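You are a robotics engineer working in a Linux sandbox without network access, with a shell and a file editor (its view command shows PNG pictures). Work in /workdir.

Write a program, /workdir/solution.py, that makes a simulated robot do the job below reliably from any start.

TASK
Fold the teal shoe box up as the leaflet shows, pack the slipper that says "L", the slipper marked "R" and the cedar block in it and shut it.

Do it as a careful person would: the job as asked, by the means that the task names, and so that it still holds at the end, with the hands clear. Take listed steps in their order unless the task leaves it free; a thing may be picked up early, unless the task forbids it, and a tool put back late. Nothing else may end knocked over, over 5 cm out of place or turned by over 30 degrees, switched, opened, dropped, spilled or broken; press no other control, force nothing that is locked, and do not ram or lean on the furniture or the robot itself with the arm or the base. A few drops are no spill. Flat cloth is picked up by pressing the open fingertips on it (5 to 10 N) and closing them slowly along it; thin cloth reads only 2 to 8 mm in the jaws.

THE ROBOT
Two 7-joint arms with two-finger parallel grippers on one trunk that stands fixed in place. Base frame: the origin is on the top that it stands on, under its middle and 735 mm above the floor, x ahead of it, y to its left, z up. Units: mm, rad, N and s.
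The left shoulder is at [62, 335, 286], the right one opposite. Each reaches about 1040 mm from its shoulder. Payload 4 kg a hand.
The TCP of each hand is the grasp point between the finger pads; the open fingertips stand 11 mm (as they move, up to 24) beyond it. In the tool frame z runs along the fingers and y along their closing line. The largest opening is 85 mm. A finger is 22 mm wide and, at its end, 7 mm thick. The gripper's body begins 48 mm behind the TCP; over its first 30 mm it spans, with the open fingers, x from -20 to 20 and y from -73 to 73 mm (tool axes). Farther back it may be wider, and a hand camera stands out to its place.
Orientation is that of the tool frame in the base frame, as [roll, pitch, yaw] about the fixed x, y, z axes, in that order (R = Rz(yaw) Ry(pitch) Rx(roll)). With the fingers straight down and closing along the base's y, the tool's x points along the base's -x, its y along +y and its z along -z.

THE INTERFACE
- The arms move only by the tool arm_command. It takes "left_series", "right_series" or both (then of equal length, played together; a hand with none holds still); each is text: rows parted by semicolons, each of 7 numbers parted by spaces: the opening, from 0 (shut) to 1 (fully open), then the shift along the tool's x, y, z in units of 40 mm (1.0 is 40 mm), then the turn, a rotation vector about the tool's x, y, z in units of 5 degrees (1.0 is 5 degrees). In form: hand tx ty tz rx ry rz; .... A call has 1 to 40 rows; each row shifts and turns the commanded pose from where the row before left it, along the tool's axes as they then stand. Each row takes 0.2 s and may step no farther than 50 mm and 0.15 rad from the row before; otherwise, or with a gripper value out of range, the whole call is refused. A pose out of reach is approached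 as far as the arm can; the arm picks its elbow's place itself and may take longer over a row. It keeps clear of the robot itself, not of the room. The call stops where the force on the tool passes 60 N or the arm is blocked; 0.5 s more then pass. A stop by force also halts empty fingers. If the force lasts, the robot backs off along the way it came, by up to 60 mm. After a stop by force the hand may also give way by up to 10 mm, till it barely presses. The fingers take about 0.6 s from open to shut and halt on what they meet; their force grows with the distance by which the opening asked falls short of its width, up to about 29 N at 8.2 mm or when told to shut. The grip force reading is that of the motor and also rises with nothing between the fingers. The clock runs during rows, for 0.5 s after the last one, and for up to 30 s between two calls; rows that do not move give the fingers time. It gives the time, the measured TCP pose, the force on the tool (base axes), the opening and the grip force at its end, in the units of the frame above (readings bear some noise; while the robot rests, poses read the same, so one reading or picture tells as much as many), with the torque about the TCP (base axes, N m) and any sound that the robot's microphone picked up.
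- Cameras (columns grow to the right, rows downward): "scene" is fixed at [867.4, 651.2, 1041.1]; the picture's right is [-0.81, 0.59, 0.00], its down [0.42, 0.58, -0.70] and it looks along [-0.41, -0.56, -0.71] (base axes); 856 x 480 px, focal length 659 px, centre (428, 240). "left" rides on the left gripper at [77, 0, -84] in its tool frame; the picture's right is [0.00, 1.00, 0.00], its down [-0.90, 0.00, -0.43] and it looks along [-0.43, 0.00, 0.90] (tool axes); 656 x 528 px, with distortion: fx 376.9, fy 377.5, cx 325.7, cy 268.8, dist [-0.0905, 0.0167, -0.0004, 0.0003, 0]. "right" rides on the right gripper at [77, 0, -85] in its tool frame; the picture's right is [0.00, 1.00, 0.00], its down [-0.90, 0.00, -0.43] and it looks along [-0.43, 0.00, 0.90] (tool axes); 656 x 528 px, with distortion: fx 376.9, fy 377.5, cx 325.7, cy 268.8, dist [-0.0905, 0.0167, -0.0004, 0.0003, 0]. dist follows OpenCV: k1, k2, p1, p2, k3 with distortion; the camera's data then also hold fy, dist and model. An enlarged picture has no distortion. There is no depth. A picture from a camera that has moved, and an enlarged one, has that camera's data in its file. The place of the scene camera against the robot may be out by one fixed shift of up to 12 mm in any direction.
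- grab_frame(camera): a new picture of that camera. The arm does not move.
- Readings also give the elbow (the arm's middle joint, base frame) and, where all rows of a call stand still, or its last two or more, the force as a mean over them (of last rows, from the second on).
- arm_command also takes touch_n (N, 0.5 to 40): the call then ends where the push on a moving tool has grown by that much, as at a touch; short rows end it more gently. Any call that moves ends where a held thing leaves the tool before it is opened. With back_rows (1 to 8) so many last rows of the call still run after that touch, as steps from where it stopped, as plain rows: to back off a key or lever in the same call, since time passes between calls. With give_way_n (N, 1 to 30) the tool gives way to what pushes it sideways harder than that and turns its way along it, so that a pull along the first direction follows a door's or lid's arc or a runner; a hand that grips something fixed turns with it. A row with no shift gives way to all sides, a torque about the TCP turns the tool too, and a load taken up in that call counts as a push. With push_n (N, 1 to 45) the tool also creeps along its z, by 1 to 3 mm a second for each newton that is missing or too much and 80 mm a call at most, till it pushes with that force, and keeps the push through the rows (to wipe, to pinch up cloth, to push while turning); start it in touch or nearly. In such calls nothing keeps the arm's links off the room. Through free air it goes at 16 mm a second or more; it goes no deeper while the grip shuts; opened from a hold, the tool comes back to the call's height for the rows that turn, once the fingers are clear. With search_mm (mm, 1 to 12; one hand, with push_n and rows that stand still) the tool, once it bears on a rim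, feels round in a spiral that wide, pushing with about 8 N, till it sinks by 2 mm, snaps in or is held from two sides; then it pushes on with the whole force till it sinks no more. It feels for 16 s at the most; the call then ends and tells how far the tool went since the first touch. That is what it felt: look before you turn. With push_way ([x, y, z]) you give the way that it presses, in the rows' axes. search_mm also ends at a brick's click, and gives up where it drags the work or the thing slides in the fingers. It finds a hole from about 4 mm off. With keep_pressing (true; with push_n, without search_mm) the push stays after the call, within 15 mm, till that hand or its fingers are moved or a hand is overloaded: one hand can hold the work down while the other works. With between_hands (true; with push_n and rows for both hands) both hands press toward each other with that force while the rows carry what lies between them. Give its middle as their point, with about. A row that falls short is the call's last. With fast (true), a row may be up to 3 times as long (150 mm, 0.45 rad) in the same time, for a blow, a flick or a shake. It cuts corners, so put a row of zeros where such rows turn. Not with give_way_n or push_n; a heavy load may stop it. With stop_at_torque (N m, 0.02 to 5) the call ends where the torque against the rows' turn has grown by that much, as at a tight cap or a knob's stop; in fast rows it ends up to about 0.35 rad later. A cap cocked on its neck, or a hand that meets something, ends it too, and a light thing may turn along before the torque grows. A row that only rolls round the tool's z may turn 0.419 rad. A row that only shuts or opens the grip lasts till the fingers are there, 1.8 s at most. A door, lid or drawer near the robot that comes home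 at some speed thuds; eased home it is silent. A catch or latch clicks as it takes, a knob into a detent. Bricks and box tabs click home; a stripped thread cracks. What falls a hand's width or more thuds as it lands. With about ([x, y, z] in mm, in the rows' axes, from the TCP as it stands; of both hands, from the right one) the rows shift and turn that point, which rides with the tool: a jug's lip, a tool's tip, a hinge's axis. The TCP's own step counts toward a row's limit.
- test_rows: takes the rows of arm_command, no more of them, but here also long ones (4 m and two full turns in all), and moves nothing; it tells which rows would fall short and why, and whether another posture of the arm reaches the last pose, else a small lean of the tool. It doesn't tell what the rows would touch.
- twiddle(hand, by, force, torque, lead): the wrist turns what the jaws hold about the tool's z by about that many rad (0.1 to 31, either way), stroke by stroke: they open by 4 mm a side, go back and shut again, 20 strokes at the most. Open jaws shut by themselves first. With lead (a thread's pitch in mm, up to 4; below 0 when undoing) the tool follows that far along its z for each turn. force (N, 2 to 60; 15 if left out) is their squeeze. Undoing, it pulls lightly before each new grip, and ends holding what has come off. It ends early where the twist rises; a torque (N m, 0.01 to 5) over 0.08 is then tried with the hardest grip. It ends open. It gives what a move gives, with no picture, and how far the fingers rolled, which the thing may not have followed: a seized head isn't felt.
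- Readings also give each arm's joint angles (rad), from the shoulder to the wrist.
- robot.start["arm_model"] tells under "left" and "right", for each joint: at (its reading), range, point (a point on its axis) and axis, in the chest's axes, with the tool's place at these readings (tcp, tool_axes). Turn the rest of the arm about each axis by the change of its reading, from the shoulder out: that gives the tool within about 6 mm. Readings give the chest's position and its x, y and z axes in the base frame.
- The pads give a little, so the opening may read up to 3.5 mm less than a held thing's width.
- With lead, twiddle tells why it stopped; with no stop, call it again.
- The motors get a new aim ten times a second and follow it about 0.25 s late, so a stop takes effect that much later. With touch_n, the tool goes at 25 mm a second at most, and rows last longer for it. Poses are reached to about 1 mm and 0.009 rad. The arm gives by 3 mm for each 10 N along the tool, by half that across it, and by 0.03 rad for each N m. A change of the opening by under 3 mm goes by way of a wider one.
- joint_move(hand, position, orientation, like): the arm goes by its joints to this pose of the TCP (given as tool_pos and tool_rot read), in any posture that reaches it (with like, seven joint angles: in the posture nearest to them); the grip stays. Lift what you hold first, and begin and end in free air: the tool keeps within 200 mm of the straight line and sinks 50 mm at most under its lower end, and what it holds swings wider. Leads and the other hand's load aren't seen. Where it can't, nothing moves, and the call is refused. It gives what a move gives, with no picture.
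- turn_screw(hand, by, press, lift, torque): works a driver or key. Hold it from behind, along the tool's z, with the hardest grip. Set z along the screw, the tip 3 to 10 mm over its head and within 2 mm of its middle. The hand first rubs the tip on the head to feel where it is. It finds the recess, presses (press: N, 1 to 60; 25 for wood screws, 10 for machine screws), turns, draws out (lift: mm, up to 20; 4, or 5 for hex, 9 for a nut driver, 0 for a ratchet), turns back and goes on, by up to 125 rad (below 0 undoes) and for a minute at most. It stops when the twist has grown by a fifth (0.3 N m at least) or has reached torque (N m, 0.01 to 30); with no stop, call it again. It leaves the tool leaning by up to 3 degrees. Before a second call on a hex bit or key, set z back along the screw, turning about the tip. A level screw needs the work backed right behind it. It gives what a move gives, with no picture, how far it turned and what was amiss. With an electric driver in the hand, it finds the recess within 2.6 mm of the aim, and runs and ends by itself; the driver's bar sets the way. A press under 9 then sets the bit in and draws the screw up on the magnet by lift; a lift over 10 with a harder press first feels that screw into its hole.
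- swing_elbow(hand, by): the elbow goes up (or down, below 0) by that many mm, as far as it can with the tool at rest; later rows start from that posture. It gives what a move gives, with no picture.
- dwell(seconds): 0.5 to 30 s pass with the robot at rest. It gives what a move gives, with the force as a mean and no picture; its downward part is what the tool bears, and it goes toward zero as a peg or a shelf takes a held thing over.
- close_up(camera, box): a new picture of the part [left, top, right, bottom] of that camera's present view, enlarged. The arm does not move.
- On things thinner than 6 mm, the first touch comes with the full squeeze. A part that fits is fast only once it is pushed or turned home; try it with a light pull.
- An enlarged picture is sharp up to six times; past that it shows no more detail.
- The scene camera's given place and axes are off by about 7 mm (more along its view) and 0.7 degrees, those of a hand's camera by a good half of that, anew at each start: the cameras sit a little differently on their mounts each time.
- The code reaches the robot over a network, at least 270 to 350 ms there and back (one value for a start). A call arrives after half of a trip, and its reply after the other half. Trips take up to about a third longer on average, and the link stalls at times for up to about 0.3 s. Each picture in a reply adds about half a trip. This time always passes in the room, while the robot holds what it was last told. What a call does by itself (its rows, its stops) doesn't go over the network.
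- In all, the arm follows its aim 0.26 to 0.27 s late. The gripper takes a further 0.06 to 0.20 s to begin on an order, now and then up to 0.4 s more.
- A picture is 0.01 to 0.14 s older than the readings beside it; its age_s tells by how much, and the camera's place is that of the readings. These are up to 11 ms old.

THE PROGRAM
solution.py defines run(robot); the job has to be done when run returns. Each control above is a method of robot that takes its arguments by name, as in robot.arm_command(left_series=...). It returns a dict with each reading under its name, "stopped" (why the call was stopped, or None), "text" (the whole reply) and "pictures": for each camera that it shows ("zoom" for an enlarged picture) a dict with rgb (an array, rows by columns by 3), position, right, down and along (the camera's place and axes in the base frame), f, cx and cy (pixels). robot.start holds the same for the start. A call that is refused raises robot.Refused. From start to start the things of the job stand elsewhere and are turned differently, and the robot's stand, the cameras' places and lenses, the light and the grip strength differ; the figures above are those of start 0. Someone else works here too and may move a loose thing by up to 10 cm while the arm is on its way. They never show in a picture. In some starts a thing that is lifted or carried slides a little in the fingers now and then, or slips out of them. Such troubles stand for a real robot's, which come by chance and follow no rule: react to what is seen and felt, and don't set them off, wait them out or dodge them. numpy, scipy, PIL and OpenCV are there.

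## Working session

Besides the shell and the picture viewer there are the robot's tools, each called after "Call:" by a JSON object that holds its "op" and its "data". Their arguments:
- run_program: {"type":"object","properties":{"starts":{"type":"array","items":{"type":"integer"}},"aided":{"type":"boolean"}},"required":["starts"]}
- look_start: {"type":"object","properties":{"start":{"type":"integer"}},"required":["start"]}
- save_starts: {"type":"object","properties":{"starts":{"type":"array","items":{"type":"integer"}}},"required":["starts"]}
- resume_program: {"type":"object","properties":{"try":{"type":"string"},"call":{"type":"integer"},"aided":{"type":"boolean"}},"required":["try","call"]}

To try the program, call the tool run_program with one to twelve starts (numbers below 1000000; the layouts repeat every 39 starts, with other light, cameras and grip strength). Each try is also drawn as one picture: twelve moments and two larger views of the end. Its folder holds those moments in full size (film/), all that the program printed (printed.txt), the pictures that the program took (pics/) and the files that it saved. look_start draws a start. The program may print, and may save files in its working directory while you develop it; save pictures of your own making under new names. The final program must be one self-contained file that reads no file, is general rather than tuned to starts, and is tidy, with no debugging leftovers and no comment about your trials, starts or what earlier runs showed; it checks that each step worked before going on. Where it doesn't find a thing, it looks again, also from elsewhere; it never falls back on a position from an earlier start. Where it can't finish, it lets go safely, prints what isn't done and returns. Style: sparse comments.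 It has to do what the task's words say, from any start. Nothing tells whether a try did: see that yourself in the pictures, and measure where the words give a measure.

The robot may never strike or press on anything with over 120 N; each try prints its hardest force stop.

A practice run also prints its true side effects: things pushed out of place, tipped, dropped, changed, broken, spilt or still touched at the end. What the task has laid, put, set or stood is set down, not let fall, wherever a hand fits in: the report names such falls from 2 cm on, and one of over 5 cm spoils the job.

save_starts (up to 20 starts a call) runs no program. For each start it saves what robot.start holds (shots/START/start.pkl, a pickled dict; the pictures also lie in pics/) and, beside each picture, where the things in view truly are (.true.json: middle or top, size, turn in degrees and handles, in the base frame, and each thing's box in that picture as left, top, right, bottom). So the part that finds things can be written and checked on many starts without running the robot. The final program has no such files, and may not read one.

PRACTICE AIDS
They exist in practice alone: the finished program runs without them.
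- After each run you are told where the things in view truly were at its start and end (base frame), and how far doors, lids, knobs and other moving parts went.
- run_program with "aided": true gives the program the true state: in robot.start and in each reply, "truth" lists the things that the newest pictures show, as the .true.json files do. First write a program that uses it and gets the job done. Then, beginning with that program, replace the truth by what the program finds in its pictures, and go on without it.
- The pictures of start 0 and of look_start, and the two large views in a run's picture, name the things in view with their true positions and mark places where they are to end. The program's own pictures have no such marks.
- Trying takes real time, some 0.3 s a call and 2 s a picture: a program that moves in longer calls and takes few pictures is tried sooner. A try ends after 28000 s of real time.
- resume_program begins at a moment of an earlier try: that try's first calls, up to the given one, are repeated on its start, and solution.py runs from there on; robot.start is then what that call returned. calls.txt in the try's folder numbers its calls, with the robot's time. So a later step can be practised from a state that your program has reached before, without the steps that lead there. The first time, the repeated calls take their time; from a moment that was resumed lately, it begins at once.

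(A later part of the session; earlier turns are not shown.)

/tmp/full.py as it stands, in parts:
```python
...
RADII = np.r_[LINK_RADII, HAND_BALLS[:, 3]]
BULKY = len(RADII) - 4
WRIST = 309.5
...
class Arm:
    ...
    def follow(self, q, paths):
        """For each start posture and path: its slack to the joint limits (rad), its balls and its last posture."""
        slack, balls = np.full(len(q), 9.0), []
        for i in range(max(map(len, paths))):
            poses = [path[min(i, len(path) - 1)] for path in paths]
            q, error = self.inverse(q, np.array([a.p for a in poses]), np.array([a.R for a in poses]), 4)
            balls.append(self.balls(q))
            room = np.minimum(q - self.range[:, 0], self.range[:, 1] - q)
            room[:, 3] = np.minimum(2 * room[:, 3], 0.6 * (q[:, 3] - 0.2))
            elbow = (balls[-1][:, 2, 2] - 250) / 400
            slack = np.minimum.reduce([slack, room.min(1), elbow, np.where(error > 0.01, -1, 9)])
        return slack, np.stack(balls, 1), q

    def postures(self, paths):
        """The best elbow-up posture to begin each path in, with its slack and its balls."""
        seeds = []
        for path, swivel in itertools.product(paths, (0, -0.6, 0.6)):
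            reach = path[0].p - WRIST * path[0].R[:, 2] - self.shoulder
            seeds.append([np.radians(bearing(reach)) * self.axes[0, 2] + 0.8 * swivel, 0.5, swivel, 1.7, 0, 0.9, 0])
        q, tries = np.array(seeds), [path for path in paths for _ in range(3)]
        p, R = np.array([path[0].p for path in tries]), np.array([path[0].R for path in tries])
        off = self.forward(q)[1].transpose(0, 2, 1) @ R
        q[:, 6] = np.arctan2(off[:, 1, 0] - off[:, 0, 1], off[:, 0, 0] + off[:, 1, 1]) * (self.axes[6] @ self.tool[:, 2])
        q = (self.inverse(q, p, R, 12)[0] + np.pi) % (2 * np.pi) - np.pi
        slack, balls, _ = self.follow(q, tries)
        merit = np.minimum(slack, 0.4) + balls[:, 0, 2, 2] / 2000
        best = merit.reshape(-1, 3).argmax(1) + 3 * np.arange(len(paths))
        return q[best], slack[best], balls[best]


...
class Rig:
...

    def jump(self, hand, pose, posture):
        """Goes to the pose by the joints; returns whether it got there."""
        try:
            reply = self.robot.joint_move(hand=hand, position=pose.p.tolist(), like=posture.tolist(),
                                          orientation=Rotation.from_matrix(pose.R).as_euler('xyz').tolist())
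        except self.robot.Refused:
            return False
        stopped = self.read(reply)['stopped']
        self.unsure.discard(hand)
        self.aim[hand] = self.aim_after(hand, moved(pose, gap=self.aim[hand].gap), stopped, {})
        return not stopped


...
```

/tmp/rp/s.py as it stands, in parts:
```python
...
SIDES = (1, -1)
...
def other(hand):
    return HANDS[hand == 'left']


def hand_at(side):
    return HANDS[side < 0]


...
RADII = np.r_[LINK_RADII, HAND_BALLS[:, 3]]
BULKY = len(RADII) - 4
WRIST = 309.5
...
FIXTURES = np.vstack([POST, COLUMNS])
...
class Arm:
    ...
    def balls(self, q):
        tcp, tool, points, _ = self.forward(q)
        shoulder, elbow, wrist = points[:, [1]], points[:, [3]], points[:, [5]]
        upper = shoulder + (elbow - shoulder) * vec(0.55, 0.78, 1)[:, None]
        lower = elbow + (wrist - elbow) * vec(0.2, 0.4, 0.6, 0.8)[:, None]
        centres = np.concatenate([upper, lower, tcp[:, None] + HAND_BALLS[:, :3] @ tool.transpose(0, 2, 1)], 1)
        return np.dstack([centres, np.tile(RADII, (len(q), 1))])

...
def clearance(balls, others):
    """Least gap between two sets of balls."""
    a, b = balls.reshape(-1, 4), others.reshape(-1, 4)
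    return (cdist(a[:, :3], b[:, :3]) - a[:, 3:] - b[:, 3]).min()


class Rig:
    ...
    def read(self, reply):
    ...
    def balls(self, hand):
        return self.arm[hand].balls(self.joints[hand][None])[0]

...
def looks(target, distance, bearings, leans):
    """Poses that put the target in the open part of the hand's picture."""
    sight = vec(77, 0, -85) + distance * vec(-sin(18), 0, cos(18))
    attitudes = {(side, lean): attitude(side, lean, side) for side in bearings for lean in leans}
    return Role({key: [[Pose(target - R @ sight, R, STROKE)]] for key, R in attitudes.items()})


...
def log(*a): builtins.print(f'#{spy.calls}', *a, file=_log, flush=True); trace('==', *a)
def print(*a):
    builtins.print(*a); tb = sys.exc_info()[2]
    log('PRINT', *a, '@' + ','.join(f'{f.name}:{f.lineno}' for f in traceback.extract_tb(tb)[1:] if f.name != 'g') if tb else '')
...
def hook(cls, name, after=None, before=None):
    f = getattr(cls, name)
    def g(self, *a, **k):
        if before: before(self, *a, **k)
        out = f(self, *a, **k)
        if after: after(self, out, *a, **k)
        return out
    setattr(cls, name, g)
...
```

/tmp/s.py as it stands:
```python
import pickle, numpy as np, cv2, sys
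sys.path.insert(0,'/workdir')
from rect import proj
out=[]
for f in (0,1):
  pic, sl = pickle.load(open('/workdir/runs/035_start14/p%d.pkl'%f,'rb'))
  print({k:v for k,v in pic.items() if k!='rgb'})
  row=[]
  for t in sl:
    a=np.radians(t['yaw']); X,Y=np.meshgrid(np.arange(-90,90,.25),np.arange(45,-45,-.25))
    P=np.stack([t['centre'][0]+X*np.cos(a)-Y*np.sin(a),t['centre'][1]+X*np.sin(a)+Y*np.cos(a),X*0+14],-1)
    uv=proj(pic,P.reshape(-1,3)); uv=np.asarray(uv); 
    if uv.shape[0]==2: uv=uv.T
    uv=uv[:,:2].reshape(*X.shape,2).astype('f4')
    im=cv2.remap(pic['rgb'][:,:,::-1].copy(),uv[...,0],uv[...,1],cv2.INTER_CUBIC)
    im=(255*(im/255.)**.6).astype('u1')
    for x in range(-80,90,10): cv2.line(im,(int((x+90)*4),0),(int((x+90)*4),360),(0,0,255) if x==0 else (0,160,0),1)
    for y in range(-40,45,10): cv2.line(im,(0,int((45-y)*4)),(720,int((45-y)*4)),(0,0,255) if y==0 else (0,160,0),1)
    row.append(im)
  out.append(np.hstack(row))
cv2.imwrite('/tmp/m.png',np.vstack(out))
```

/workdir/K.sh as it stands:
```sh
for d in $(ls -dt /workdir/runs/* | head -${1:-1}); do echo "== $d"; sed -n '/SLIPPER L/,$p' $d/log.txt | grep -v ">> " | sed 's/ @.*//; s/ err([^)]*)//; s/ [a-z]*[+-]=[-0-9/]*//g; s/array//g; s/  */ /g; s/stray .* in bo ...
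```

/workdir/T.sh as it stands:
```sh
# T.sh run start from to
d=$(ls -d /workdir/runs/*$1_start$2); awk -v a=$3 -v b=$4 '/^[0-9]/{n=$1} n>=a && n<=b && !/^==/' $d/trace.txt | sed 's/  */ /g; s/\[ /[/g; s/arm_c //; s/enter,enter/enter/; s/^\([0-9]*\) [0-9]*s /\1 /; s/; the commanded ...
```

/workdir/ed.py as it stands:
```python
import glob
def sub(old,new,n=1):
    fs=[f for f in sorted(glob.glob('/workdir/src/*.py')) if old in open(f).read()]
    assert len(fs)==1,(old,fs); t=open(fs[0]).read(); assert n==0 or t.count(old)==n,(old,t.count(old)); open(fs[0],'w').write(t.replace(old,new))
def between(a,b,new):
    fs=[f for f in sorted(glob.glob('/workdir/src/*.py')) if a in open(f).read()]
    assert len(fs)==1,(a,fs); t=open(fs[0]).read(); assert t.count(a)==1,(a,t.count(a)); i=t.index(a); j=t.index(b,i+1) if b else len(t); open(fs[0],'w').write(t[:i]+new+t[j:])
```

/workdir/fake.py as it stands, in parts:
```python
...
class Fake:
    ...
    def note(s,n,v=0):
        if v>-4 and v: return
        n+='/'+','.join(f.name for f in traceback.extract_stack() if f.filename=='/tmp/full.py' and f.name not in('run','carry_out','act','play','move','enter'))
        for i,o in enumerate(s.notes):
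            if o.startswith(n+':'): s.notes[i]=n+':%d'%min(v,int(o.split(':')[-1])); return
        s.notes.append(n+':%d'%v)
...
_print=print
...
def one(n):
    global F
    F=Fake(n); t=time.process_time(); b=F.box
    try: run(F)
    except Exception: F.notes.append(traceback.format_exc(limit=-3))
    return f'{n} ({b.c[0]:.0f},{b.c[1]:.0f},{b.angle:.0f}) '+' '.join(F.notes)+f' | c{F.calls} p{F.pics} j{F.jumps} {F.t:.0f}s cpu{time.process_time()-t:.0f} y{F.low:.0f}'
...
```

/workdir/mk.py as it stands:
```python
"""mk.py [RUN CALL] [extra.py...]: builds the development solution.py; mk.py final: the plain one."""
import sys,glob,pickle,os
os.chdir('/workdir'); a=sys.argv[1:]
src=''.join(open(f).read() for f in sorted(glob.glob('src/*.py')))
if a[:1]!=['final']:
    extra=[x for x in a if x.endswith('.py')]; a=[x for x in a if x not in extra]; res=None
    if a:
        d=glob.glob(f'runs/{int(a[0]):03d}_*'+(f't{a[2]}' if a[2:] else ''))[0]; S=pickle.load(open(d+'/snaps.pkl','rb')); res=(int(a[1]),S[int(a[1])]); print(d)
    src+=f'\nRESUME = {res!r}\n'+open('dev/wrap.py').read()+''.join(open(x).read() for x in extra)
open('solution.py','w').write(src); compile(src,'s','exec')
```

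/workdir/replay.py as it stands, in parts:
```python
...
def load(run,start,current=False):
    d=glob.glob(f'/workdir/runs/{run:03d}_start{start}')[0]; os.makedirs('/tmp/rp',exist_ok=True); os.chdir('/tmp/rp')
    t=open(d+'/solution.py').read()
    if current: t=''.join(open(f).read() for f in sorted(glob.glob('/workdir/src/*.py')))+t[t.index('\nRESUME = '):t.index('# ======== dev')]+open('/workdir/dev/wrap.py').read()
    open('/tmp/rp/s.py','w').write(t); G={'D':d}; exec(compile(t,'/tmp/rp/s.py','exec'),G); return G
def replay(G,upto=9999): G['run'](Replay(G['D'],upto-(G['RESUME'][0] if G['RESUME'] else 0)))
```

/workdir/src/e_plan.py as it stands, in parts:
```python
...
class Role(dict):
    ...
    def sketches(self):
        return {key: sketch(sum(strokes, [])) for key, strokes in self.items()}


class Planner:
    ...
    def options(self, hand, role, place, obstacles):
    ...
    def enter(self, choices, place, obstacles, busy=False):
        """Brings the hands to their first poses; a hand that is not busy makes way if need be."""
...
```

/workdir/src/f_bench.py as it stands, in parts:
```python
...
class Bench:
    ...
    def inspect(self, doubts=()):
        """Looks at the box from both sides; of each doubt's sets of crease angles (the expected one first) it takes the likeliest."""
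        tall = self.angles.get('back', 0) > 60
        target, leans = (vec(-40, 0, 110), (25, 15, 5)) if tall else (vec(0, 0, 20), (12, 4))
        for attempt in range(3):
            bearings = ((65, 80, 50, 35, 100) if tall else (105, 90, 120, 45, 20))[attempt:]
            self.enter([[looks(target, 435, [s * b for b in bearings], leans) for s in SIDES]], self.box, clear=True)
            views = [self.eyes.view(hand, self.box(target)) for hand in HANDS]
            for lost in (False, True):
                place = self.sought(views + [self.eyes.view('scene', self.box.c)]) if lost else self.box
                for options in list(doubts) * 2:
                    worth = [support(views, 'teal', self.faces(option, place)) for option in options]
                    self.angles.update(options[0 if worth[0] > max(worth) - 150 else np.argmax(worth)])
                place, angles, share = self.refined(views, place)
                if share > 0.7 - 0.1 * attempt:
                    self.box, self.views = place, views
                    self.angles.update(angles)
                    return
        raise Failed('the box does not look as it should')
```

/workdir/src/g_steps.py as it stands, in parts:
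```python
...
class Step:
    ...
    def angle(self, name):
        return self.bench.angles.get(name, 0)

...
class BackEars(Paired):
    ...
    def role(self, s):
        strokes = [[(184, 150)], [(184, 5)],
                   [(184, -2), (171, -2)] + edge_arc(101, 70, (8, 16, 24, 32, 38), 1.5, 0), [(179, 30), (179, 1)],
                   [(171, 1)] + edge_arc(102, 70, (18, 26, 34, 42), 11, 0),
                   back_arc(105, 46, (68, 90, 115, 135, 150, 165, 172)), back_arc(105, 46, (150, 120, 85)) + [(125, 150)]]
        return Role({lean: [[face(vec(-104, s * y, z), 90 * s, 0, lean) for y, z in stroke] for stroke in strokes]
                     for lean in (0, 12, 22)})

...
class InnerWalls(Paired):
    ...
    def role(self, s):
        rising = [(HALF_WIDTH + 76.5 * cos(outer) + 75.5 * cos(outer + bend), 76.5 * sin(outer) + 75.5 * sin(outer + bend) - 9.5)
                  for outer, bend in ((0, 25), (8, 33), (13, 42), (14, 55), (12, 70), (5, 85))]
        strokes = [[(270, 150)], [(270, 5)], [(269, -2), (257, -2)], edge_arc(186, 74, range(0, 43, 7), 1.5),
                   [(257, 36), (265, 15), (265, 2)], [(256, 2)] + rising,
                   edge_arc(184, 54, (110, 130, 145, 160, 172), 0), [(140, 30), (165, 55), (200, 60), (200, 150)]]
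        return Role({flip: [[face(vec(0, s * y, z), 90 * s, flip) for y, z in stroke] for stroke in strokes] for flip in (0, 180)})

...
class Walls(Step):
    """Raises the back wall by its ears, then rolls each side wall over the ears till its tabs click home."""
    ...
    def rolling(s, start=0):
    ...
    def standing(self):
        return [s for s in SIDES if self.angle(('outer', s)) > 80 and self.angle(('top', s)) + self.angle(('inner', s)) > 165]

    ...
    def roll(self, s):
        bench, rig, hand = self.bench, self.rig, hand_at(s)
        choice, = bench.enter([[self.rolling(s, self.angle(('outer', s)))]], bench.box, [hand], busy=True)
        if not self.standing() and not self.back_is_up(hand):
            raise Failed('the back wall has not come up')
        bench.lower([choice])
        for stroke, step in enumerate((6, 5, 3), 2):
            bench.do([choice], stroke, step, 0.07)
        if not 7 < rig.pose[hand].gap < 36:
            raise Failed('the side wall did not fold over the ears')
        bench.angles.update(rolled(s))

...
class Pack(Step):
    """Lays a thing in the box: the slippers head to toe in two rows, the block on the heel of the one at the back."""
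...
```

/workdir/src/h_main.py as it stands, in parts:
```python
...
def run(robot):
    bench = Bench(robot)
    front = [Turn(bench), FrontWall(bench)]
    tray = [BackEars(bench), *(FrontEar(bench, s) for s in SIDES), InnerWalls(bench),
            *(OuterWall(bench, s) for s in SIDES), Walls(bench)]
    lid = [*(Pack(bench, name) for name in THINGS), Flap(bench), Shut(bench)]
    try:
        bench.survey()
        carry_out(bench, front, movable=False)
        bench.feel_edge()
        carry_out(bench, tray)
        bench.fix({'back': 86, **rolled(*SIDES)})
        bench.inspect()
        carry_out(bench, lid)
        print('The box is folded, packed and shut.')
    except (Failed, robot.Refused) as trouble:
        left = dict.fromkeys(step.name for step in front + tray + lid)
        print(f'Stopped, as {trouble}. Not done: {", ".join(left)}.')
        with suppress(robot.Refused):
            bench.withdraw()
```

Call:
{"op": "resume_program", "data": {"try": "068_start60", "call": 246, "aided": true}}

```text
start 60: the program ran to its end; ended at 795 s after 76 calls; force stops 0; side effects: none; picture: runs/071_start60/film.png
truly, at the start (base frame, mm): teal shoe box middle [267.0, -248.0, 2.0], turned 121.0 degrees; slipper middle [234.0, 179.0, 25.0], turned 80.0 degrees; teal shoe box inside top [264.0, -250.0, 3.0], turned 121.0 degrees; slipper middle [326.0, 161.0, 25.0], turned 77.0 degrees; cedar block middle [306.0, 302.0, 17.0], turned -7.0 degrees; teal shoe box front wall middle [361.0, -191.0, 2.0], turned to 0.0 degrees (shut 90.0, open 0.0); teal shoe box left front ear middle [433.0, -310.0, 2.0], turned to -0.0 degrees (shut 90.0, open 0.0); teal shoe box right front ear middle [288.0, -73.0, 2.0], turned to -0.0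 degrees (shut 90.0, open 0.0); teal shoe box left outer wall middle [343.0, -372.0, 2.0], turned to 0.0 degrees (shut 90.0, open 0.0); teal shoe box right outer wall middle [191.0, -125.0, 2.0], turned to 0.0 degrees (shut 90.0, open 0.0); white work board middle [289.0, 214.0, 4.0], turned -11.0 degrees; teal shoe box left wall top middle [364.0, -406.0, 2.0], turned to 0.0 degrees (shut 90.0, open 0.0); teal shoe box right wall top middle [171.0, -91.0, 2.0], turned to 0.0 degrees (shut 90.0, open 0.0); teal shoe box left inner wall middle [384.0, -440.0, 2.0], turned to 0.0 degrees (shut 90.0, open 0.0); teal shoe box back wall middle [173.0, -306.0, 2.0], turned to -0.0 degrees (shut 90.0, open 0.0); teal shoe box right inner wall middle [150.0, -57.0, 2.0], turned to 0.0 degrees (shut 90.0, open 0.0)
truly, at the end (base frame, mm): teal shoe box middle [380.0, -196.0, 2.0], turned 70.0 degrees; slipper middle [347.0, -183.0, 20.0], turned 68.0 degrees; teal shoe box inside top [376.0, -195.0, 3.0], turned 70.0 degrees; slipper middle [403.0, -206.0, 20.0], turned -107.0 degrees; cedar block middle [352.0, -212.0, 19.0], turned 70.0 degrees; teal shoe box tuck flap middle [288.0, -163.0, 251.0], turned to 0.0 degrees (shut 90.0, open 0.0); teal shoe box right lid wing middle [340.0, -49.0, 148.0], turned to 0.1 degrees (shut 90.0, open 0.0); teal shoe box left lid wing middle [255.0, -284.0, 148.0], turned to -1.4 degrees (shut 90.0, open 0.0); teal shoe box lid middle [298.0, -167.0, 146.0], turned to -1.4 degrees (shut 90.0, open 0.0); teal shoe box left wall top middle [344.0, -295.0, 74.0], turned to 94.4 degrees (shut 90.0, open 0.0); teal shoe box right wall top middle [415.0, -97.0, 74.0], turned to 94.8 degrees (shut 90.0, open 0.0); teal shoe box left front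 ear middle [383.0, -309.0, 38.0], turned to 89.6 degrees (shut 90.0, open 0.0); teal shoe box left outer wall middle [343.0, -299.0, 38.0], turned to 89.6 degrees (shut 90.0, open 0.0); teal shoe box left inner wall middle [346.0, -292.0, 38.0], turned to 85.7 degrees (shut 90.0, open 0.0); teal shoe box right outer wall middle [417.0, -94.0, 38.0], turned to 89.7 degrees (shut 90.0, open 0.0); teal shoe box right back ear middle [375.0, -83.0, 39.0], turned to 89.6 degrees (shut 90.0, open 0.0)
truly, parts that move: teal shoe box front wall turns from 90 (shut) to 0 (open) degrees: 0 at the start, 0 to 87.9 on the way, 87.9 at the end; teal shoe box left front ear turns from 90 (shut) to 0 (open) degrees: -0 at the start, -0 to 89.6 on the way, 89.6 at the end; teal shoe box right front ear turns from 90 (shut) to 0 (open) degrees: -0 at the start, -0 to 89.6 on the way, 89.6 at the end; teal shoe box left outer wall turns from 90 (shut) to 0 (open) degrees: 0 at the start, 0 to 89.6 on the way, 89.6 at the end; teal shoe box right outer wall turns from 90 (shut) to 0 (open) degrees: 0 at the start, 0 to 89.7 on the way, 89.7 at the end; teal shoe box left wall top turns from 90 (shut) to 0 (open) degrees: 0 at the start, 0 to 94.4 on the way, 94.4 at the end; teal shoe box right wall top turns from 90 (shut) to 0 (open) degrees: 0 at the start, 0 to 94.8 on the way, 94.8 at the end; teal shoe box left inner wall turns from 90 (shut) to 0 (open) degrees: 0 at the start, 0 to 85.8 on the way, 85.7 at the end
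```

```bash
cd /workdir && sh K.sh; sh T.sh 071 60 0 999 | grep " act r\|pick,grip"; cat F.sh; sed -n 1,200p fake.py
```

```text
== /workdir/runs/071_start60
#265 639s SLIPPER L 1
#280 look s0.97 (380,-197,-19.5) front=87/88 back=86/86 in 4208 0
#290 stray [-33.7 0.2 2.8] tilt 3 [(([-34.6, 1.5, 20. ]), 0), (([-169.3, 318.7, 25. ]), 0)]
#290 707s SLIPPER R 
#306 look s0.97 (380,-197,-19.5) in 9280 0
#306 751s CEDAR BLOCK 
#322 look s0.96 (379,-196,-19.5) in 8464 1565
#322 end 794s cpu 6
271 act,pick,grip r [-234.6 347.9 19.8] g31.8 F[1.1 -0.2 0.1] 
272 act r [7.4 34.9 109.3] g31.8 F[1. -0.4 -0.1] 
274 act r [-27.8 35.1 22.2] g31.8 F[-0. -0.5 1.8] {'touch_n': 3} ["stopped in row 14 (right hand): touch
276 act r [-8.5 35.3 172.9] g40.8 F[0.3 -0.1 -0.2] 
297 act,pick,grip r [-172. 353.6 19.1] g31.8 F[-0.4 0.3 0.7] 
298 act r [6.9 -34.7 108.8] g31.8 F[-0.7 -0.5 -1.3] 
300 act r [25. -34.3 14.2] g31.8 F[0.8 -0. 1.4] {'touch_n': 3} ["stopped in row 12 (right hand): touch
302 act r [24.7 -36.2 172.2] g40.6 F[-0.1 -0.5 0.5] 
313 act,pick,grip r [-236. 448.7 14.8] g60.1 F[-0.3 -1. 0.8] 
314 act r [12.7 -24. 113.6] g60.1 F[0. -0.4 0.3] 
316 act r [-22.8 -24.1 29.3] g60.1 F[0.2 -0.9 -0.1] {'touch_n': 3} ["stopped in row 14 (right hand): touch
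318 act r [-9.5 -23.6 178.7] g68.8 F[0.3 0. -0.4] 
cd /workdir; python3 fake.py "$@" | sed 's/err0.[0-9] //; s/ p[0-9]* j/ j/; s/ | c[0-9]*//; s/ [0-9]*s cpu/ cpu/; s/ [a-zA-Z]\{2\}0\.[23][0-9]//g; s/ [a-zA-Z]\{2\}0\.1[5-9]//g; s/ edge433//; s/ {[0-9] w[^}]*}//' | cut -c1-330
import pickle,sys,json,glob,time,traceback,os
os.environ['OMP_NUM_THREADS']=os.environ['OPENBLAS_NUM_THREADS']='1'
open('/tmp/full.py','w').write(''.join(open(f).read() for f in sorted(glob.glob('/workdir/src/*.py'))))
exec(compile(''.join(open(f).read() for f in sorted(glob.glob('/workdir/src/*.py'))),'/tmp/full.py','exec'))
cv2.setNumThreads(1)
np.set_printoptions(precision=1, suppress=True, linewidth=200)
EDGE=dict(enumerate([510,440,450,515,450,540,465,505,440,495,510,445,500,515,455,505,485,348,410,500,475,465,460,450,500,470,455,495,510,445,460,505,445,445,510,505,740,505,390]))
def truth(s):
    T={}
    for f in glob.glob(f'/workdir/shots/{s}/pics/*.true.json'):
        for t in json.load(open(f))['things']: T[t['name'],tuple(t.get('centre',()))]=t
    return list(T.values())
class Fake:
    class Refused(Exception): pass
    def __init__(s,n):
        s.start=pickle.load(open(f'/workdir/shots/{n}/start.pkl','rb')); s.edge=EDGE[n]; T=truth(n)
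        r=Rig(s); s.arm=r.arm; s.q=dict(r.joints); s.cmd=dict(r.aim); s.calls=s.pics=s.jumps=0; s.t=0; s.width=None; s.held={}; s.notes=[]; s.force=0; s.low=0; s.tag=''; s.transit=False; s.inside=0
        b=[t for t in T if t['name']=='teal shoe box'][0]; s.box=Place(*b['centre'][:2],b['yaw']-90); s.angles={}
        s.things=[(SLIPPER if t['name']=='slipper' else BLOCK,Place(*t['centre'][:2],t['yaw'],8)) for t in T if t['name'] in('slipper','cedar block')]
        if len(s.things)<3: s.things.append((BLOCK,Place(*(s.things[0][1].c[:2]+(5,150)),20,8)))
        s.board=[Place(*t['centre'][:2],t['yaw']) for t in T if 'board' in t['name']]
    def note(s,n,v=0):
        if v>-4 and v: return
        n+='/'+','.join(f.name for f in traceback.extract_stack() if f.filename=='/tmp/full.py' and f.name not in('run','carry_out','act','play','move','enter'))
        for i,o in enumerate(s.notes):
            if o.startswith(n+':'): s.notes[i]=n+':%d'%min(v,int(o.split(':')[-1])); return
        s.notes.append(n+':%d'%v)
    def reply(s,stopped=None):
        r={'stopped':stopped,'text':'heard: click' if s.width==9.5 else ''}
        for h in HANDS:
            p,R,_,_=s.arm[h].forward(s.q[h][None]); g=s.cmd[h].gap
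            if g>s.held.get(h,0): s.held.pop(h,None)
            r.update({h+'_tool_pos':p[0],h+'_tool_rot':Rotation.from_matrix(R[0]).as_euler('xyz'),h+'_width':max(g,s.held.get(h,0),s.width or 0),h+'_contact_force':s.box.R[:,0]*3,h+'_joint angles':s.q[h]})
        return r
    def check(s):
        B={h:s.arm[h].balls(s.q[h][None])[0] for h in HANDS}
        if clearance(*B.values())<0: s.note(f'ARMS@{s.tag}',clearance(*B.values()))
        for h in HANDS:
            s.low=min(s.low,(B[h][:,1]-B[h][:,3]).min()) if s.tag else 0
            if clearance(B[h],FIXTURES)<0: s.note(f'FIX@{s.tag}',clearance(B[h],FIXTURES))
            if (np.minimum(s.q[h]-s.arm[h].range[:,0],s.arm[h].range[:,1]-s.q[h])).min()<0: s.note(f'LIM@{s.tag}')
            if s.transit and s.angles.get('back',0)>60 and 'shut' not in s.tag:
                P=scatter(s.box(outlines(s.angles)))
                if clearance(B[h],np.c_[P,P[:,0]*0])<0: s.note(f'LID@{s.tag}',clearance(B[h],np.c_[P,P[:,0]*0]))
    def arm_command(s,left_series=None,right_series=None,**o):
        rows={h:np.array([r.split() for r in t.split(';')],float) for h,t in zip(HANDS,(left_series,right_series)) if t}
        n=max(map(len,rows.values())); s.calls+=1; s.t+=1+.2*n; assert n<=40
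        for i in range(n):
            for h,R in rows.items():
                r=R[i]; c=s.cmd[h]; assert np.linalg.norm(r[1:4])<=1.25 and np.linalg.norm(np.radians(5*r[4:]))<=.15
                c=s.cmd[h]=Pose(c.p+c.R@r[1:4]*40,c.R@Rotation.from_rotvec(np.radians(5*r[4:])).as_matrix(),r[0]*85)
                s.q[h]=s.arm[h].inverse(s.q[h][None],c.p[None],c.R[None],3)[0][0]
            if i%2: s.check()
        return s.reply('touch' if o.get('touch_n')==5 and c.p[0]-6<s.edge else None)
    def joint_move(s,hand,position,orientation,like):
        R=Rotation.from_euler('xyz',orientation).as_matrix(); q,e=s.arm[hand].inverse(np.array([like]),np.array([position]),R[None],15)
        if e[0]>.01: s.note('refused@'+s.tag); raise s.Refused
        q0=s.q[hand]; s.calls+=1; s.t+=2+np.abs(q[0]-q0).max(); s.jumps+=np.abs(q[0]-q0).max()>.1
        for t in np.linspace(0,1,8): s.q[hand]=q0+t*(q[0]-q0); s.check()
        s.cmd[hand]=Pose(vec(*position),R,s.cmd[hand].gap); return s.reply()
    def grab_frame(s,camera):
        p=dict(s.start['pictures'][camera]); p.pop('dist',None); s.pics+=1
        if camera!='scene':
            c=s.cmd[camera]; p.update(position=c.p+c.R@vec(77,0,-85),right=c.R[:,1],down=c.R@vec(-cos(25.5),0,-sin(25.5)),along=c.R@vec(-sin(25.5),0,cos(25.5)))
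        im=np.full(p['rgb'].shape,170,np.uint8); A=np.array([p[k] for k in('right','down','along')]).T
        for col,faces in [((50,110,110),s.box(outlines(s.angles)))]+[((20,20,20) if sh is SLIPPER else (140,90,75),pl(sh.faces)) for sh,pl in s.things]:
            for f in faces:
                n=unit(np.cross(f,np.roll(f,-1,0)).sum(0)); f=f+1.5*n*np.sign(n@(p['position']-f[0]))
                L=(f-p['position'])@A; cv2.fillPoly(im,[np.int32(8*np.clip(L[:,:2]/np.maximum(L[:,2:],5)*p['f']+[p['cx']-.5,p['cy']-.5],-5000,5000))],col,shift=3)
        p['rgb']=im; return {'pictures':{camera:p}}
def wrap_(cls,name,after=None,before=None):
    f=getattr(cls,name)
    def g(self,*a,**k):
        if before: before(self,*a,**k)
        out=f(self,*a,**k)
        if after: after(self,*a,**k)
        return out
    setattr(cls,name,g)
def both(**k): return {(n.replace('_',' '),s):v for n,v in k.items() for s in SIDES}
RESULT={FrontWall:lambda s:{'front':89,**both(front_ear=-38)},BackEars:lambda s:both(back_ear=87),FrontEar:lambda s:{('front ear',s.side):87},InnerWalls:lambda s:both(top=81,inner=6),OuterWall:lambda s:{('outer',s.side):15,('top',s.side):74},
  Walls:lambda s:{'back':85.4,'lid':-8,**both(outer=90,top=90,inner=90)},Pack:lambda s:{},Flap:lambda s:{'flap':33,'lid':-2},Shut:lambda s:{'flap':88,'lid':92,**both(wing=89)}}
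def pre(s):
    F.tag=s.name; F.notes.append('%s%.2f'%(s.name[0]+s.name.split()[-1][0],min(s.bench.planner.cast(v,s.bench.box)[0] for v in s.needs(s.bench.box))))
    F.width=s.hold()[1] if isinstance(s,Pack) else 9.5 if isinstance(s,Walls) else 3
    if isinstance(s,Pack): F.src=s.bench.things[s.name]
def post(s):
    F.angles.update(RESULT[type(s)](s)); F.width=None; F.tag='after '+s.name
    if isinstance(s,Pack): F.things.remove(min(F.things,key=lambda t:np.linalg.norm(t[1].c-F.src.c))); F.inside+=5000
wrap_(Turn,'act',lambda s:(setattr(F,'box',F.box(Place(-75,0,np.clip(wrap(-F.box.angle),-60,60))(Place(75,0,0)))),F.notes.append('turn(%d,%d,%d)'%(*F.box.c[:2],F.box.angle))),lambda s:setattr(F,'tag','turn'))
for c in RESULT: wrap_(c,'act',post,pre)
def shifted(b,hand,gap=0,height=0):
    if F.tag=='shift': F.box=b.box; F.notes.append('->(%d,%d,%d)'%(*b.box.c[:2],b.box.angle)); F.width=None
wrap_(Bench,'release',shifted); wrap_(Bench,'shift',None,lambda b,p:F.__dict__.update(tag='shift',width=3))
wrap_(Planner,'enter',lambda *a,**k:setattr(F,'transit',False),lambda *a,**k:setattr(F,'transit',True))
wrap_(Bench,'feel_edge',lambda b:F.notes.append('edge%d'%b.edge))
wrap_(Bench,'survey',lambda b:F.notes.append('err%.1f'%b.box.apart(F.box)))
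_print=print
Bench.contents=lambda b,c:F.inside
Walls.back_is_up=lambda s,h:True
def short(A): return ' '.join((k if isinstance(k,str) else ''.join(w[0] for w in k[0].split())+'+-'[k[1]<0])+'=%d'%v for k,v in A.items())
def checked(b,*a):
    bad={k:v for k,v in b.angles.items() if abs(v-F.angles.get(k,0))>8 and k[0] not in('top','inner')}
    if bad or b.box.apart(F.box)>4: F.notes.append('{%.0f %s}'%(b.box.apart(F.box),short(bad)))
wrap_(Bench,'inspect',checked)
def print(*a): F.notes.append('['+' '.join(map(str,a))[:60]+' @'+','.join(f.name for f in traceback.extract_tb(sys.exc_info()[2])[1:])+']') if 'is folded' not in a[0] else 0
def one(n):
    global F
    F=Fake(n); t=time.process_time(); b=F.box
    try: run(F)
    except Exception: F.notes.append(traceback.format_exc(limit=-3))
    return f'{n} ({b.c[0]:.0f},{b.c[1]:.0f},{b.angle:.0f}) '+' '.join(F.notes)+f' | c{F.calls} p{F.pics} j{F.jumps} {F.t:.0f}s cpu{time.process_time()-t:.0f} y{F.low:.0f}'
if __name__=='__main__':
    with multiprocessing.Pool(2) as p:
        for l in p.imap(one,list(map(int,sys.argv[1:]))): _print(l,flush=True)
```

```bash
cd /workdir && cat > /tmp/e.py <<'E'
exec(open('/workdir/ed.py').read())
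sub('''            self.enter([[looks(target, 435, [s * b for b in bearings], leans) for s in SIDES]], self.box, clear=True)
''','''            try:
                self.enter([[looks(target, 435, [s * b for b in bearings], leans) for s in SIDES]], self.box, clear=True)
            except Failed:
                continue
''')
sub("except (Failed, robot.Refused) as trouble:","except Exception as trouble:")
E
python3 /tmp/e.py; time sh F.sh $(seq 0 38)
```

```text
0 (363,-275,8) ->(385,-180,-15) ->(325,-120,4) j1 cpu14 y-652
1 (216,119,32) ->(345,30,0) ->(345,90,-9) ->(335,-60,5) j4 cpu26 y-436
2 (270,136,-6) ->(345,30,0) ->(345,90,-9) LIM@cedar block/:0 LIM@cedar block/grip:0 ->(335,-60,4) j3 cpu26 y-437
3 (355,-311,-1) ->(345,-210,0) ->(355,-120,5) j2 cpu21 y-605
4 (256,116,19) ->(345,30,0) ->(345,90,-10) ->(335,-60,4) j3 cpu29 y-436
5 (336,134,29) ->(345,30,0) ->(345,90,-9) ->(335,-59,4) j2 cpu29 y-437
6 (340,126,1) ->(345,30,0) ->(345,90,-9) ->(335,-60,5) j2 cpu30 y-437
7 (371,-261,7) ->(375,-210,-20) ->(335,-105,4) j1 cpu16 y-639
8 (299,-83,-9) ->(355,-90,9) ->(315,0,0) j1 cpu20 y-504
9 (295,-249,29) ->(345,-195,4) ->(355,-120,4) j2 cpu21 y-575
10 (273,-207,-19) ->(345,-225,5) ->(375,-150,0) ->(335,-120,5) j2 cpu27 y-605
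11 (313,-247,-18) ->(365,-120,5) sl0.13 j4 cpu16 y-543
12 (318,-258,9) ->(365,-90,10) ->(335,-105,4) j4 cpu19 y-635
13 (281,-198,51) ->(345,-225,0) ->(375,-150,0) ->(335,-75,5) j2 cpu24 y-613
14 (280,-57,13) ->(345,-45,-4) ->(355,-60,14) ->(315,0,0) j2 cpu25 y-490
15 (305,-294,-13) ->(345,-240,-10) ->(375,-195,-20) ->(335,-120,5) j1 cpu23 y-655
16 (365,-222,20) ->(355,-255,0) ->(385,-165,-4) ->(335,-105,9) j4 cpu23 y-636
17 (198,70,11) edge342 ->(295,105,-5) ->(345,90,-9) ->(285,0,0) ->(285,30,20) sl0.07 j3 cpu46 y-436
18 (227,-268,11) fw0.11 edge407 ->(345,-195,-5) ->(355,-120,4) j1 cpu20 y-575
19 (294,-143,-5) ->(365,-150,0) ->(315,0,0) j2 cpu14 y-572
20 (246,-138,19) ->(385,-150,0) ->(315,-15,0) j2 cpu18 y-570
21 (267,-248,31) ->(385,-165,-5) ->(335,-105,0) j3 cpu15 y-584
22 (258,83,20) ->(345,30,0) ->(345,90,-9) ->(335,-60,5) j5 cpu25 y-437
23 (279,217,-3) ->(345,30,0) ->(345,90,-9) ->(335,-60,4) j3 cpu24 y-437
24 (286,60,-20) ->(345,30,0) ->(345,90,-10) ->(335,-60,5) j3 cpu20 y-437
25 (325,164,1) ->(345,90,-9) ->(335,-60,4) j1 cpu15 y-432
26 (326,125,-16) ->(345,90,-10) ->(335,-60,5) j3 cpu16 y-433
27 (326,-142,-6) iw0.13 ow0.14 ->(345,-90,9) sl0.13 j2 cpu12 y-543
28 (294,-246,-15) ->(365,-210,-4) ->(375,-150,0) ->(335,-150,5) j1 cpu23 y-590
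29 (319,-151,10) ->(375,-165,0) ->(315,-15,0) j1 cpu14 y-585
30 (354,-176,28) ->(345,-210,0) ->(355,-120,4) j0 cpu19 y-591
31 (377,-202,-14) ->(345,-270,-5) ->(395,-165,-4) ->(335,-150,5) ->(315,-165,-5) ->(335,-120,5) j1 cpu32 y-605
32 (300,171,1) ->(345,30,0) ->(345,90,-9) ->(335,-59,5) j5 cpu26 y-437
33 (270,160,14) ->(345,30,0) ->(345,90,-10) ->(335,-60,4) j4 cpu26 y-436
34 (331,-258,28) ->(355,-240,-4) ->(375,-195,-19) [back and side walls: it is out of reach @g,act,roll,enter,g,enter] {2 o-=90} ->(335,-90,5) j4 cpu22 y-620
35 (329,-294,-21) ->(355,-225,-10) ->(375,-150,0) ->(335,-120,4) j3 cpu21 y-601
36 (154,124,-170) turn(202,66,-110) turn(276,79,-50) turn(302,137,0) ->(365,120,-5) sl0.13 j3 cpu18 y-643
37 (321,-252,24) ->(365,-120,4) sl0.13 j3 cpu14 y-547
38 (231,126,-20) edge387 ->(335,45,-4) ->(345,90,-10) ->(325,-45,10) j2 cpu36 y-423
real	7m34.480s
user	14m21.190s
sys	0m6.494s
```

```bash
cd /workdir && cat > /tmp/c.py <<'E'
import sys; sys.argv=['x']; __name__='m'
exec(open('/workdir/fake.py').read())
f=Walls.roll
def g(s,side):
    b=s.bench; h=hand_at(side); role=s.rolling(side,s.angle(('outer',side))); o=b.rig.balls(other(h))
    _print(h,b.planner.span,b.box.c,b.box.angle,'other q',np.round(b.rig.joints[other(h)]*100),'elbow',o[2])
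    for c in b.planner.options(h,role,b.box,np.vstack([FIXTURES,o])): _print(c.key,round(c.merit,2),clearance(c.balls,o),clearance(c.balls,FIXTURES),np.round(c.posture*100))
    _print([ (min(d),max(d)) for d in [[np.linalg.norm(p.p-WRIST*p.R[:,2]-b.rig.arm[h].shoulder) for p in b.box(P)] for P in role.sketches.values()]])
    return f(s,side)
Walls.roll=g
_print(one(34))
E
python3 /tmp/c.py
```

```text
right (np.float64(-702.0), np.float64(436.7507103911521)) [ 375.1 -195.1    0. ] -19.985605256579017 other q [ 59. 108. -51. 109.  27. 135. -68.] elbow [370.3 128.1 485.8  72. ]
10 0.27 65.50885794054805 122.44898714124241 [-89.  34. -23. 216. -41. 104.  64.]
18 0.25 65.508857925094 122.592490556099 [-80.  43. -20. 205. -34. 116.  55.]
0 0.01 65.50885753555127 122.48795372353104 [-147.   34.  -85.  228.  -34.   81.   54.]
[(np.float64(262.21647184408624), np.float64(364.5658372031393)), (np.float64(315.28161335445844), np.float64(364.5658372031393)), (np.float64(355.4946764247349), np.float64(390.8489802652252))]
left (np.float64(-702.0), np.float64(436.7507103911521)) [ 375.1 -195.1    0. ] -19.985605256579017 other q [ 76.  93. 114. 217. -97. 111.  68.] elbow [ 314.7 -102.5  531.7   72. ]
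0 -0.23 -18.332243603854764 122.92221570083072 [ 53.  59.  16. 167. -75. 101.  40.]
10 -0.25 -18.105454000170454 123.22990304399244 [ 54.  70.  21. 146. -69. 127.  33.]
18 -0.27 -18.801251632822073 123.54377765967953 [ 55.  80.  23. 129. -67. 147.  29.]
[(np.float64(476.6243215043735), np.float64(630.6179585035278)), (np.float64(531.8956022005495), np.float64(630.6179585035278)), (np.float64(575.7240395974349), np.float64(630.6179585035278))]
left (np.float64(-702.0), np.float64(436.7507103911521)) [ 376.1 -194.7    0. ] -19.774663606378724 other q [-46.  76. -68. 212.  52.  71. -92.] elbow [ 313.4 -462.2  594.6   72. ]
0 0.29 66.14164714926004 122.9195636950356 [ 53.  58.  16. 167. -75. 101.  40.]
10 0.28 66.14164615733625 123.22656857144221 [ 54.  70.  21. 147. -69. 127.  33.]
18 0.26 66.14164612977794 123.53979738358973 [ 54.  80.  23. 129. -67. 147.  29.]
[(np.float64(476.02131997448737), np.float64(630.4824610200765)), (np.float64(531.2907512504581), np.float64(630.4824610200765)), (np.float64(575.1282226888162), np.float64(630.4824610200765))]
34 (331,-258,28) err0.1 fw0.28 edge433 be0.26 fe0.26 fe0.16 ->(355,-240,-4) iw0.30 ow0.29 ow0.29 ->(375,-195,-19) bw0.24 [back and side walls: it is out of reach @g,act,g,roll,enter,g,enter] {2 o-=90} bw0.25 sL0.28 sR0.22 cb0.29 tf0.27 ->(335,-90,5) sl0.22 | c282 p77 j4 793s cpu22 y-620
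```

```bash
cd /workdir && cat > /tmp/b.py <<'E'
import sys
exec(open('/workdir/replay.py').read())
run,st=int(sys.argv[1]),int(sys.argv[2])
G=load(run,st); G['overlay']=lambda *a:None
P=G['Planner']; f=P.arrive; out=[]
def g(self,choice,pose):
    r=self.rig;h=choice.hand
    w=[x.name for x in G['traceback'].extract_stack()]
    if 'roll' in w:
        out.append('%s %.2f d%s'%(h[0],choice.merit,np.round(r.balls(h)[2,:3]-choice.balls[0,2,:3])))
        if len(out)==2: raise StopIteration
    return f(self,choice,pose)
P.arrive=g
import io,contextlib
with contextlib.redirect_stdout(io.StringIO()):
    try: replay(G)
    except StopIteration: pass
print(st,G['pl'](G['B'].box),*out)
E
ls -d runs/068* runs/062* | sed 's/runs\/0*//; s/_start/ /' | xargs -P2 -L1 python3 /tmp/b.py; cat >> /tmp/c.py <<'E'
E
sed -i 's/^_print(one(34))/fa=Planner.arrive\ndef ga(s,c,p):\n    if "roll" in [x.name for x in traceback.extract_stack()]: _print("dev",s.rig.balls(c.hand)[2]-c.balls[0,2],s.rig.joints[c.hand]*100)\n    return fa(s,c,p)\nPlanner.arrive=ga\n_print(one(34))/' /tmp/c.py; python3 /tmp/c.py | grep dev
```

```text
26 (345,88,-9.9) l 0.29 d[-2.  3.  1.] r 0.26 d[-0. 12. -2.]
13 (373,-151,0.3) r 0.29 d[-5. -9.  1.] l 0.28 d[ 42.  93. -12.]
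27 (345,-91,10.0) r 0.29 d[ -5. -20.   1.] l 0.26 d[22. 90. -6.]
28 (373,-150,0.5) l 0.28 d[32. 77. -7.] r 0.29 d[ -6. -11.   1.]
29 (345,-89,9.7) r 0.29 d[-2. -6.  1.] l 0.28 d[-14. -43.  12.]
30 (353,-120,5.3) l 0.28 d[25. 68. -4.] r 0.29 d[ -2. -12.  -0.]
31 (391,-167,-4.7) l 0.30 d[ 0. -3. -1.] r 0.29 d[ -6. -11.   1.]
32 (345,88,-9.7) r 0.26 d[-2. 10. -1.] l 0.29 d[ 1.  9. -1.]
33 (343,89,-9.9) l 0.29 d[-2.  7.  1.] r 0.26 d[ 0. 12. -2.]
35 (376,-150,0.1) r 0.29 d[-2. -6.  0.] l 0.28 d[3. 6. 0.]
36 (130,128,-168.7)
37 (366,-121,4.7) l 0.28 d[ -2. -15.  -2.] r 0.29 d[-2. -5.  0.]
114 (373,128,-5.0) l 0.25 d[-3. 12.  0.] r 0.29 d[ 15. -27.  -6.]
40 (346,90,-10.1) l 0.29 d[-2.  5.  1.] r 0.26 d[-3. 11. -1.]
41 (345,90,-9.7) l 0.29 d[-2.  3.  1.] r 0.26 d[-1. 11. -1.]
45 (345,90,-9.8) r 0.26 d[-1. 11. -1.] l 0.29 d[-3. 11.  1.]
53 (384,-58,14.9) r 0.29 d[ 3.  2. -1.] l 0.26 d[ -3. -16.  -1.]
60 (375,-196,-19.7) r 0.27 d[40. 44. -1.] l 0.30 d[ -5. -15.  -2.]
61 (346,89,-10.3) l 0.29 d[-1.  9.  0.] r 0.26 d[-2. 12. -1.]
73 (376,-194,-20.1) l 0.30 d[ 53. 105. -18.] r 0.27 d[144. 138. -45.]
75 (371,122,-6.4) l 0.29 d[-5. 14.  1.] r 0.30 d[-18.  41.   4.]
77 (344,88,-10.2) l 0.29 d[-1.  2.  1.] r 0.26 d[-1. 13. -2.]
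95 (345,91,-10.0) r 0.26 d[-3. 10. -1.] l 0.29 d[ 1.  5. -1.]
96 (355,-121,4.7) r 0.29 d[ -4. -12.   0.] l 0.28 d[19. 56. -2.]
dev [153.8 145.6 -51.3   0. ] [ 18.6  59.2 127.2 219.1 -76.2 145.6 125. ]
dev [-0.9 -2.2 -0.2  0. ] [ 53.8  58.5  17.7 167.3 -75.4 101.4  40.7]
```

```bash
cd /workdir && cat > /tmp/e.py <<'E'
exec(open('/workdir/ed.py').read())
sub('''    def jump(self, hand, pose, posture):''','''    def raise_elbow(self, hand, height):
        sag = float(height - self.balls(hand)[ELBOW, 2])
        if sag > 25:
            with suppress(self.robot.Refused):
                self.read(self.robot.swing_elbow(hand=hand, by=sag))
            self.jump(hand, self.aim[hand], self.joints[hand])

    def jump(self, hand, pose, posture):''')
sub("BULKY = len(RADII) - 4","ELBOW, BULKY = 2, len(RADII) - 4")
sub("(balls[-1][:, 2, 2] - 250)","(balls[-1][:, ELBOW, 2] - 250)")
sub("balls[:, 0, 2, 2] / 2000","balls[:, 0, ELBOW, 2] / 2000")
sub('''bench.box, [hand], busy=True)
        if not self.standing()''','''bench.box, [hand], busy=True)
        rig.raise_elbow(hand, choice.balls[0, ELBOW, 2])
        if not self.standing()''')
t=open('/workdir/fake.py').read()
if 'swing_elbow' not in t: open('/workdir/fake.py','w').write(t.replace("    def grab_frame","    def swing_elbow(s,hand,by):\n        s.note('elbow'); raise s.Refused\n    def grab_frame"))
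E
python3 /tmp/e.py; grep -B2 "BACK AND SIDE" runs/068_start73/log.txt
```

```text
#149 SHIFT to (375,-195,-20.0)
#161   look s1.00 (376,-194,-20.1) err(0.9,0.5,-0.1)
#161 416s BACK AND SIDE WALLS 
```

```bash
cd /workdir && cat > /tmp/e.py <<'E'
exec(open('/workdir/ed.py').read())
sub('''            self.jump(hand, self.aim[hand], self.joints[hand])
''','')
E
python3 /tmp/e.py; cat > dev/s1.py <<'E'

def _stop(s): raise StopIteration
Pack.act = _stop
hook(Rig, 'raise_elbow', lambda r, o, h, z: log('elbow after', r.balls(h)[2], z, r.joints[h] * 100), lambda r, h, z: log('elbow', r.balls(h)[2], r.joints[h] * 100))
E
python3 mk.py 68 161 73 dev/s1.py
```

```text
runs/068_start73
```

Call:
{"op": "resume_program", "data": {"try": "068_start73", "call": 161, "aided": true}}

```text
start 73: the program ran to its end; ended at 570 s after 67 calls; force stops 0; side effects: none; picture: runs/072_start73/film.png
truly, at the start (base frame, mm): teal shoe box middle [331.0, -258.0, 2.0], turned 118.0 degrees; slipper middle [351.0, 246.0, 25.0], turned -85.0 degrees; teal shoe box inside top [328.0, -260.0, 3.0], turned 118.0 degrees; slipper middle [258.0, 240.0, 25.0], turned -88.0 degrees; cedar block middle [313.0, 108.0, 17.0], turned -172.0 degrees; teal shoe box front wall middle [429.0, -206.0, 2.0], turned to 0.0 degrees (shut 90.0, open 0.0); teal shoe box left front ear middle [493.0, -329.0, 2.0], turned to -0.0 degrees (shut 90.0, open 0.0); teal shoe box left outer wall middle [399.0, -386.0, 2.0], turned to 0.0 degrees (shut 90.0, open 0.0); teal shoe box left wall top middle [418.0, -421.0, 2.0], turned to 0.0 degrees (shut 90.0, open 0.0); white work board middle [308.0, 198.0, 4.0], turned -176.0 degrees; teal shoe box right front ear middle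 [363.0, -84.0, 2.0], turned to -0.0 degrees (shut 90.0, open 0.0); teal shoe box left inner wall middle [436.0, -456.0, 2.0], turned to 0.0 degrees (shut 90.0, open 0.0); teal shoe box right outer wall middle [263.0, -130.0, 2.0], turned to 0.0 degrees (shut 90.0, open 0.0); teal shoe box back wall middle [233.0, -309.0, 2.0], turned to -0.0 degrees (shut 90.0, open 0.0); teal shoe box left back ear middle [299.0, -431.0, 2.0], turned to 0.0 degrees (shut 90.0, open 0.0); teal shoe box right wall top middle [245.0, -94.0, 2.0], turned to 0.0 degrees (shut 90.0, open 0.0)
truly, at the end (base frame, mm): teal shoe box middle [381.0, -195.0, 2.0], turned 70.0 degrees; slipper middle [351.0, 246.0, 25.0], turned -85.0 degrees; teal shoe box inside top [377.0, -194.0, 3.0], turned 70.0 degrees; slipper middle [258.0, 240.0, 25.0], turned -88.0 degrees; cedar block middle [313.0, 108.0, 17.0], turned -172.0 degrees; teal shoe box tuck flap middle [292.0, -163.0, 251.0], turned to 0.0 degrees (shut 90.0, open 0.0); teal shoe box right lid wing middle [343.0, -49.0, 148.0], turned to 0.1 degrees (shut 90.0, open 0.0); teal shoe box left lid wing middle [257.0, -283.0, 148.0], turned to 0.1 degrees (shut 90.0, open 0.0); teal shoe box lid middle [300.0, -166.0, 147.0], turned to -0.2 degrees (shut 90.0, open 0.0); teal shoe box right wall top middle [417.0, -97.0, 74.0], turned to 94.5 degrees (shut 90.0, open 0.0); teal shoe box left wall top middle [345.0, -294.0, 74.0], turned to 94.7 degrees (shut 90.0, open 0.0); teal shoe box right outer wall middle [418.0, -93.0, 38.0], turned to 89.6 degrees (shut 90.0, open 0.0); teal shoe box right back ear middle [376.0, -82.0, 39.0], turned to 89.6 degrees (shut 90.0, open 0.0); teal shoe box right inner wall middle [415.0, -100.0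, 38.0], turned to 84.9 degrees (shut 90.0, open 0.0); teal shoe box right front ear middle [456.0, -111.0, 38.0], turned to 89.6 degrees (shut 90.0, open 0.0); teal shoe box left outer wall middle [344.0, -297.0, 38.0], turned to 89.6 degrees (shut 90.0, open 0.0)
truly, parts that move: teal shoe box front wall turns from 90 (shut) to 0 (open) degrees: 0 at the start, 0 to 162.2 on the way, 87.3 at the end; teal shoe box left front ear turns from 90 (shut) to 0 (open) degrees: -0 at the start, -78.8 to 167.5 on the way, 89.6 at the end; teal shoe box left outer wall turns from 90 (shut) to 0 (open) degrees: 0 at the start, 0 to 90.1 on the way, 89.6 at the end; teal shoe box left wall top turns from 90 (shut) to 0 (open) degrees: 0 at the start, 0 to 156.1 on the way, 94.7 at the end; teal shoe box right front ear turns from 90 (shut) to 0 (open) degrees: -0 at the start, -78.8 to 162.9 on the way, 89.6 at the end; teal shoe box left inner wall turns from 90 (shut) to 0 (open) degrees: 0 at the start, 0 to 108 on the way, 84.8 at the end; teal shoe box right outer wall turns from 90 (shut) to 0 (open) degrees: 0 at the start, 0 to 90.2 on the way, 89.6 at the end; teal shoe box back wall turns from 90 (shut) to 0 (open) degrees: -0 at the start, -0.2 to 90.6 on the way, 85.4 at the end
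Stopped, as . Not done: slipper L, slipper R, cedar block, tuck flap, shutting the lid.
```

```bash
cd /workdir && cut -c1-180 runs/072_start73/log.txt; sh T.sh 072 73 0 999 | grep -B2 -A5 swing
```

```text
#164   look s1.00 (376,-194,-20.1) err(0.9,0.6,-0.1) front=90/90 fe+=86/85 be+=87/87 o+=14/16 t+=73/72 i+=6/6 fe-=86/87 be-=87/88 o-=13/15 t-=75/78 i-=7/3
#164 418s BACK AND SIDE WALLS 
#190 elbow [319.7 319.9 616.8  72. ] [  6.3  67.4 -57.9 163.9 -22.2  83.6  -2.4]
#190 elbow after [319.7 319.9 616.8  72. ] 635.3936228040261 [  6.3  67.4 -57.9 163.9 -22.2  83.6  -2.4]
#198 >> act,seat heard: click, click
#205 elbow [ 290.4 -298.4  636.7   72. ] [ 17.8  57.1 123.9 219.2 -75.6 143.5 122.2]
#206 elbow after [ 207.5 -367.6  678.2   72. ] 683.3084945764664 [-20.6  36.1  62.8 218.  -61.3 119.6  92.9]
#213 >> act,seat heard: click, click
#221   look s0.95 (382,-195,-19.8) err(1.3,0.5,0.2) front=88/87 back=83/85 fe+=90/90 be+=90/90 o+=90/90 t+=90/94 i+=90/85 fe-=90/90 be-=90/90 o-=90/90 t-=90/95 i-=90/85
#224   look s0.96 (381,-195,-20.0) err(-0.4,0.4,0.0) in 0 0
#224 PRINT Stopped, as . Not done: slipper L, slipper R, cedar block, tuck flap, shutting the lid. @carry_out:1964,_stop:2128
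#228 end 570s cpu 2
204 act,roll,enter,travel r [1.5 -190.7 159.1] g85.3 F[0.1 -0.2 -1. ] 
205 joint act,roll,enter,arrive,jump r [-0.2 -188.7 161.2] g85.3 F[0.7 0.6 -0.5] 
206 swing act,roll,raise_elbow r [0.1 -189.1 161.5] g85.3 F[0.5 0.5 0.3] 
207 act,roll,lower r [-0.5 -187.2 95.1] g85.3 F[-0.1 0.3 -0.5] 
208 act,roll,lower r [0.4 -159. 35.1] g85.3 F[-0.2 -0.2 0.1] {'touch_n': 8} 
209 act,roll,do r [0.3 -77.6 95.6] g85.3 F[-1.3 -1. -0.3] 
210 act,roll,do r [1.6 -91.5 23.3] g49.9 F[-0.8 -3. 8.8] 
211 act,roll,do r [1.5 -105.2 21.1] g9.1 F[0.3 -2.6 13.9] 
```

```bash
cd /workdir; python3 mk.py
```

```text
(no output)
```

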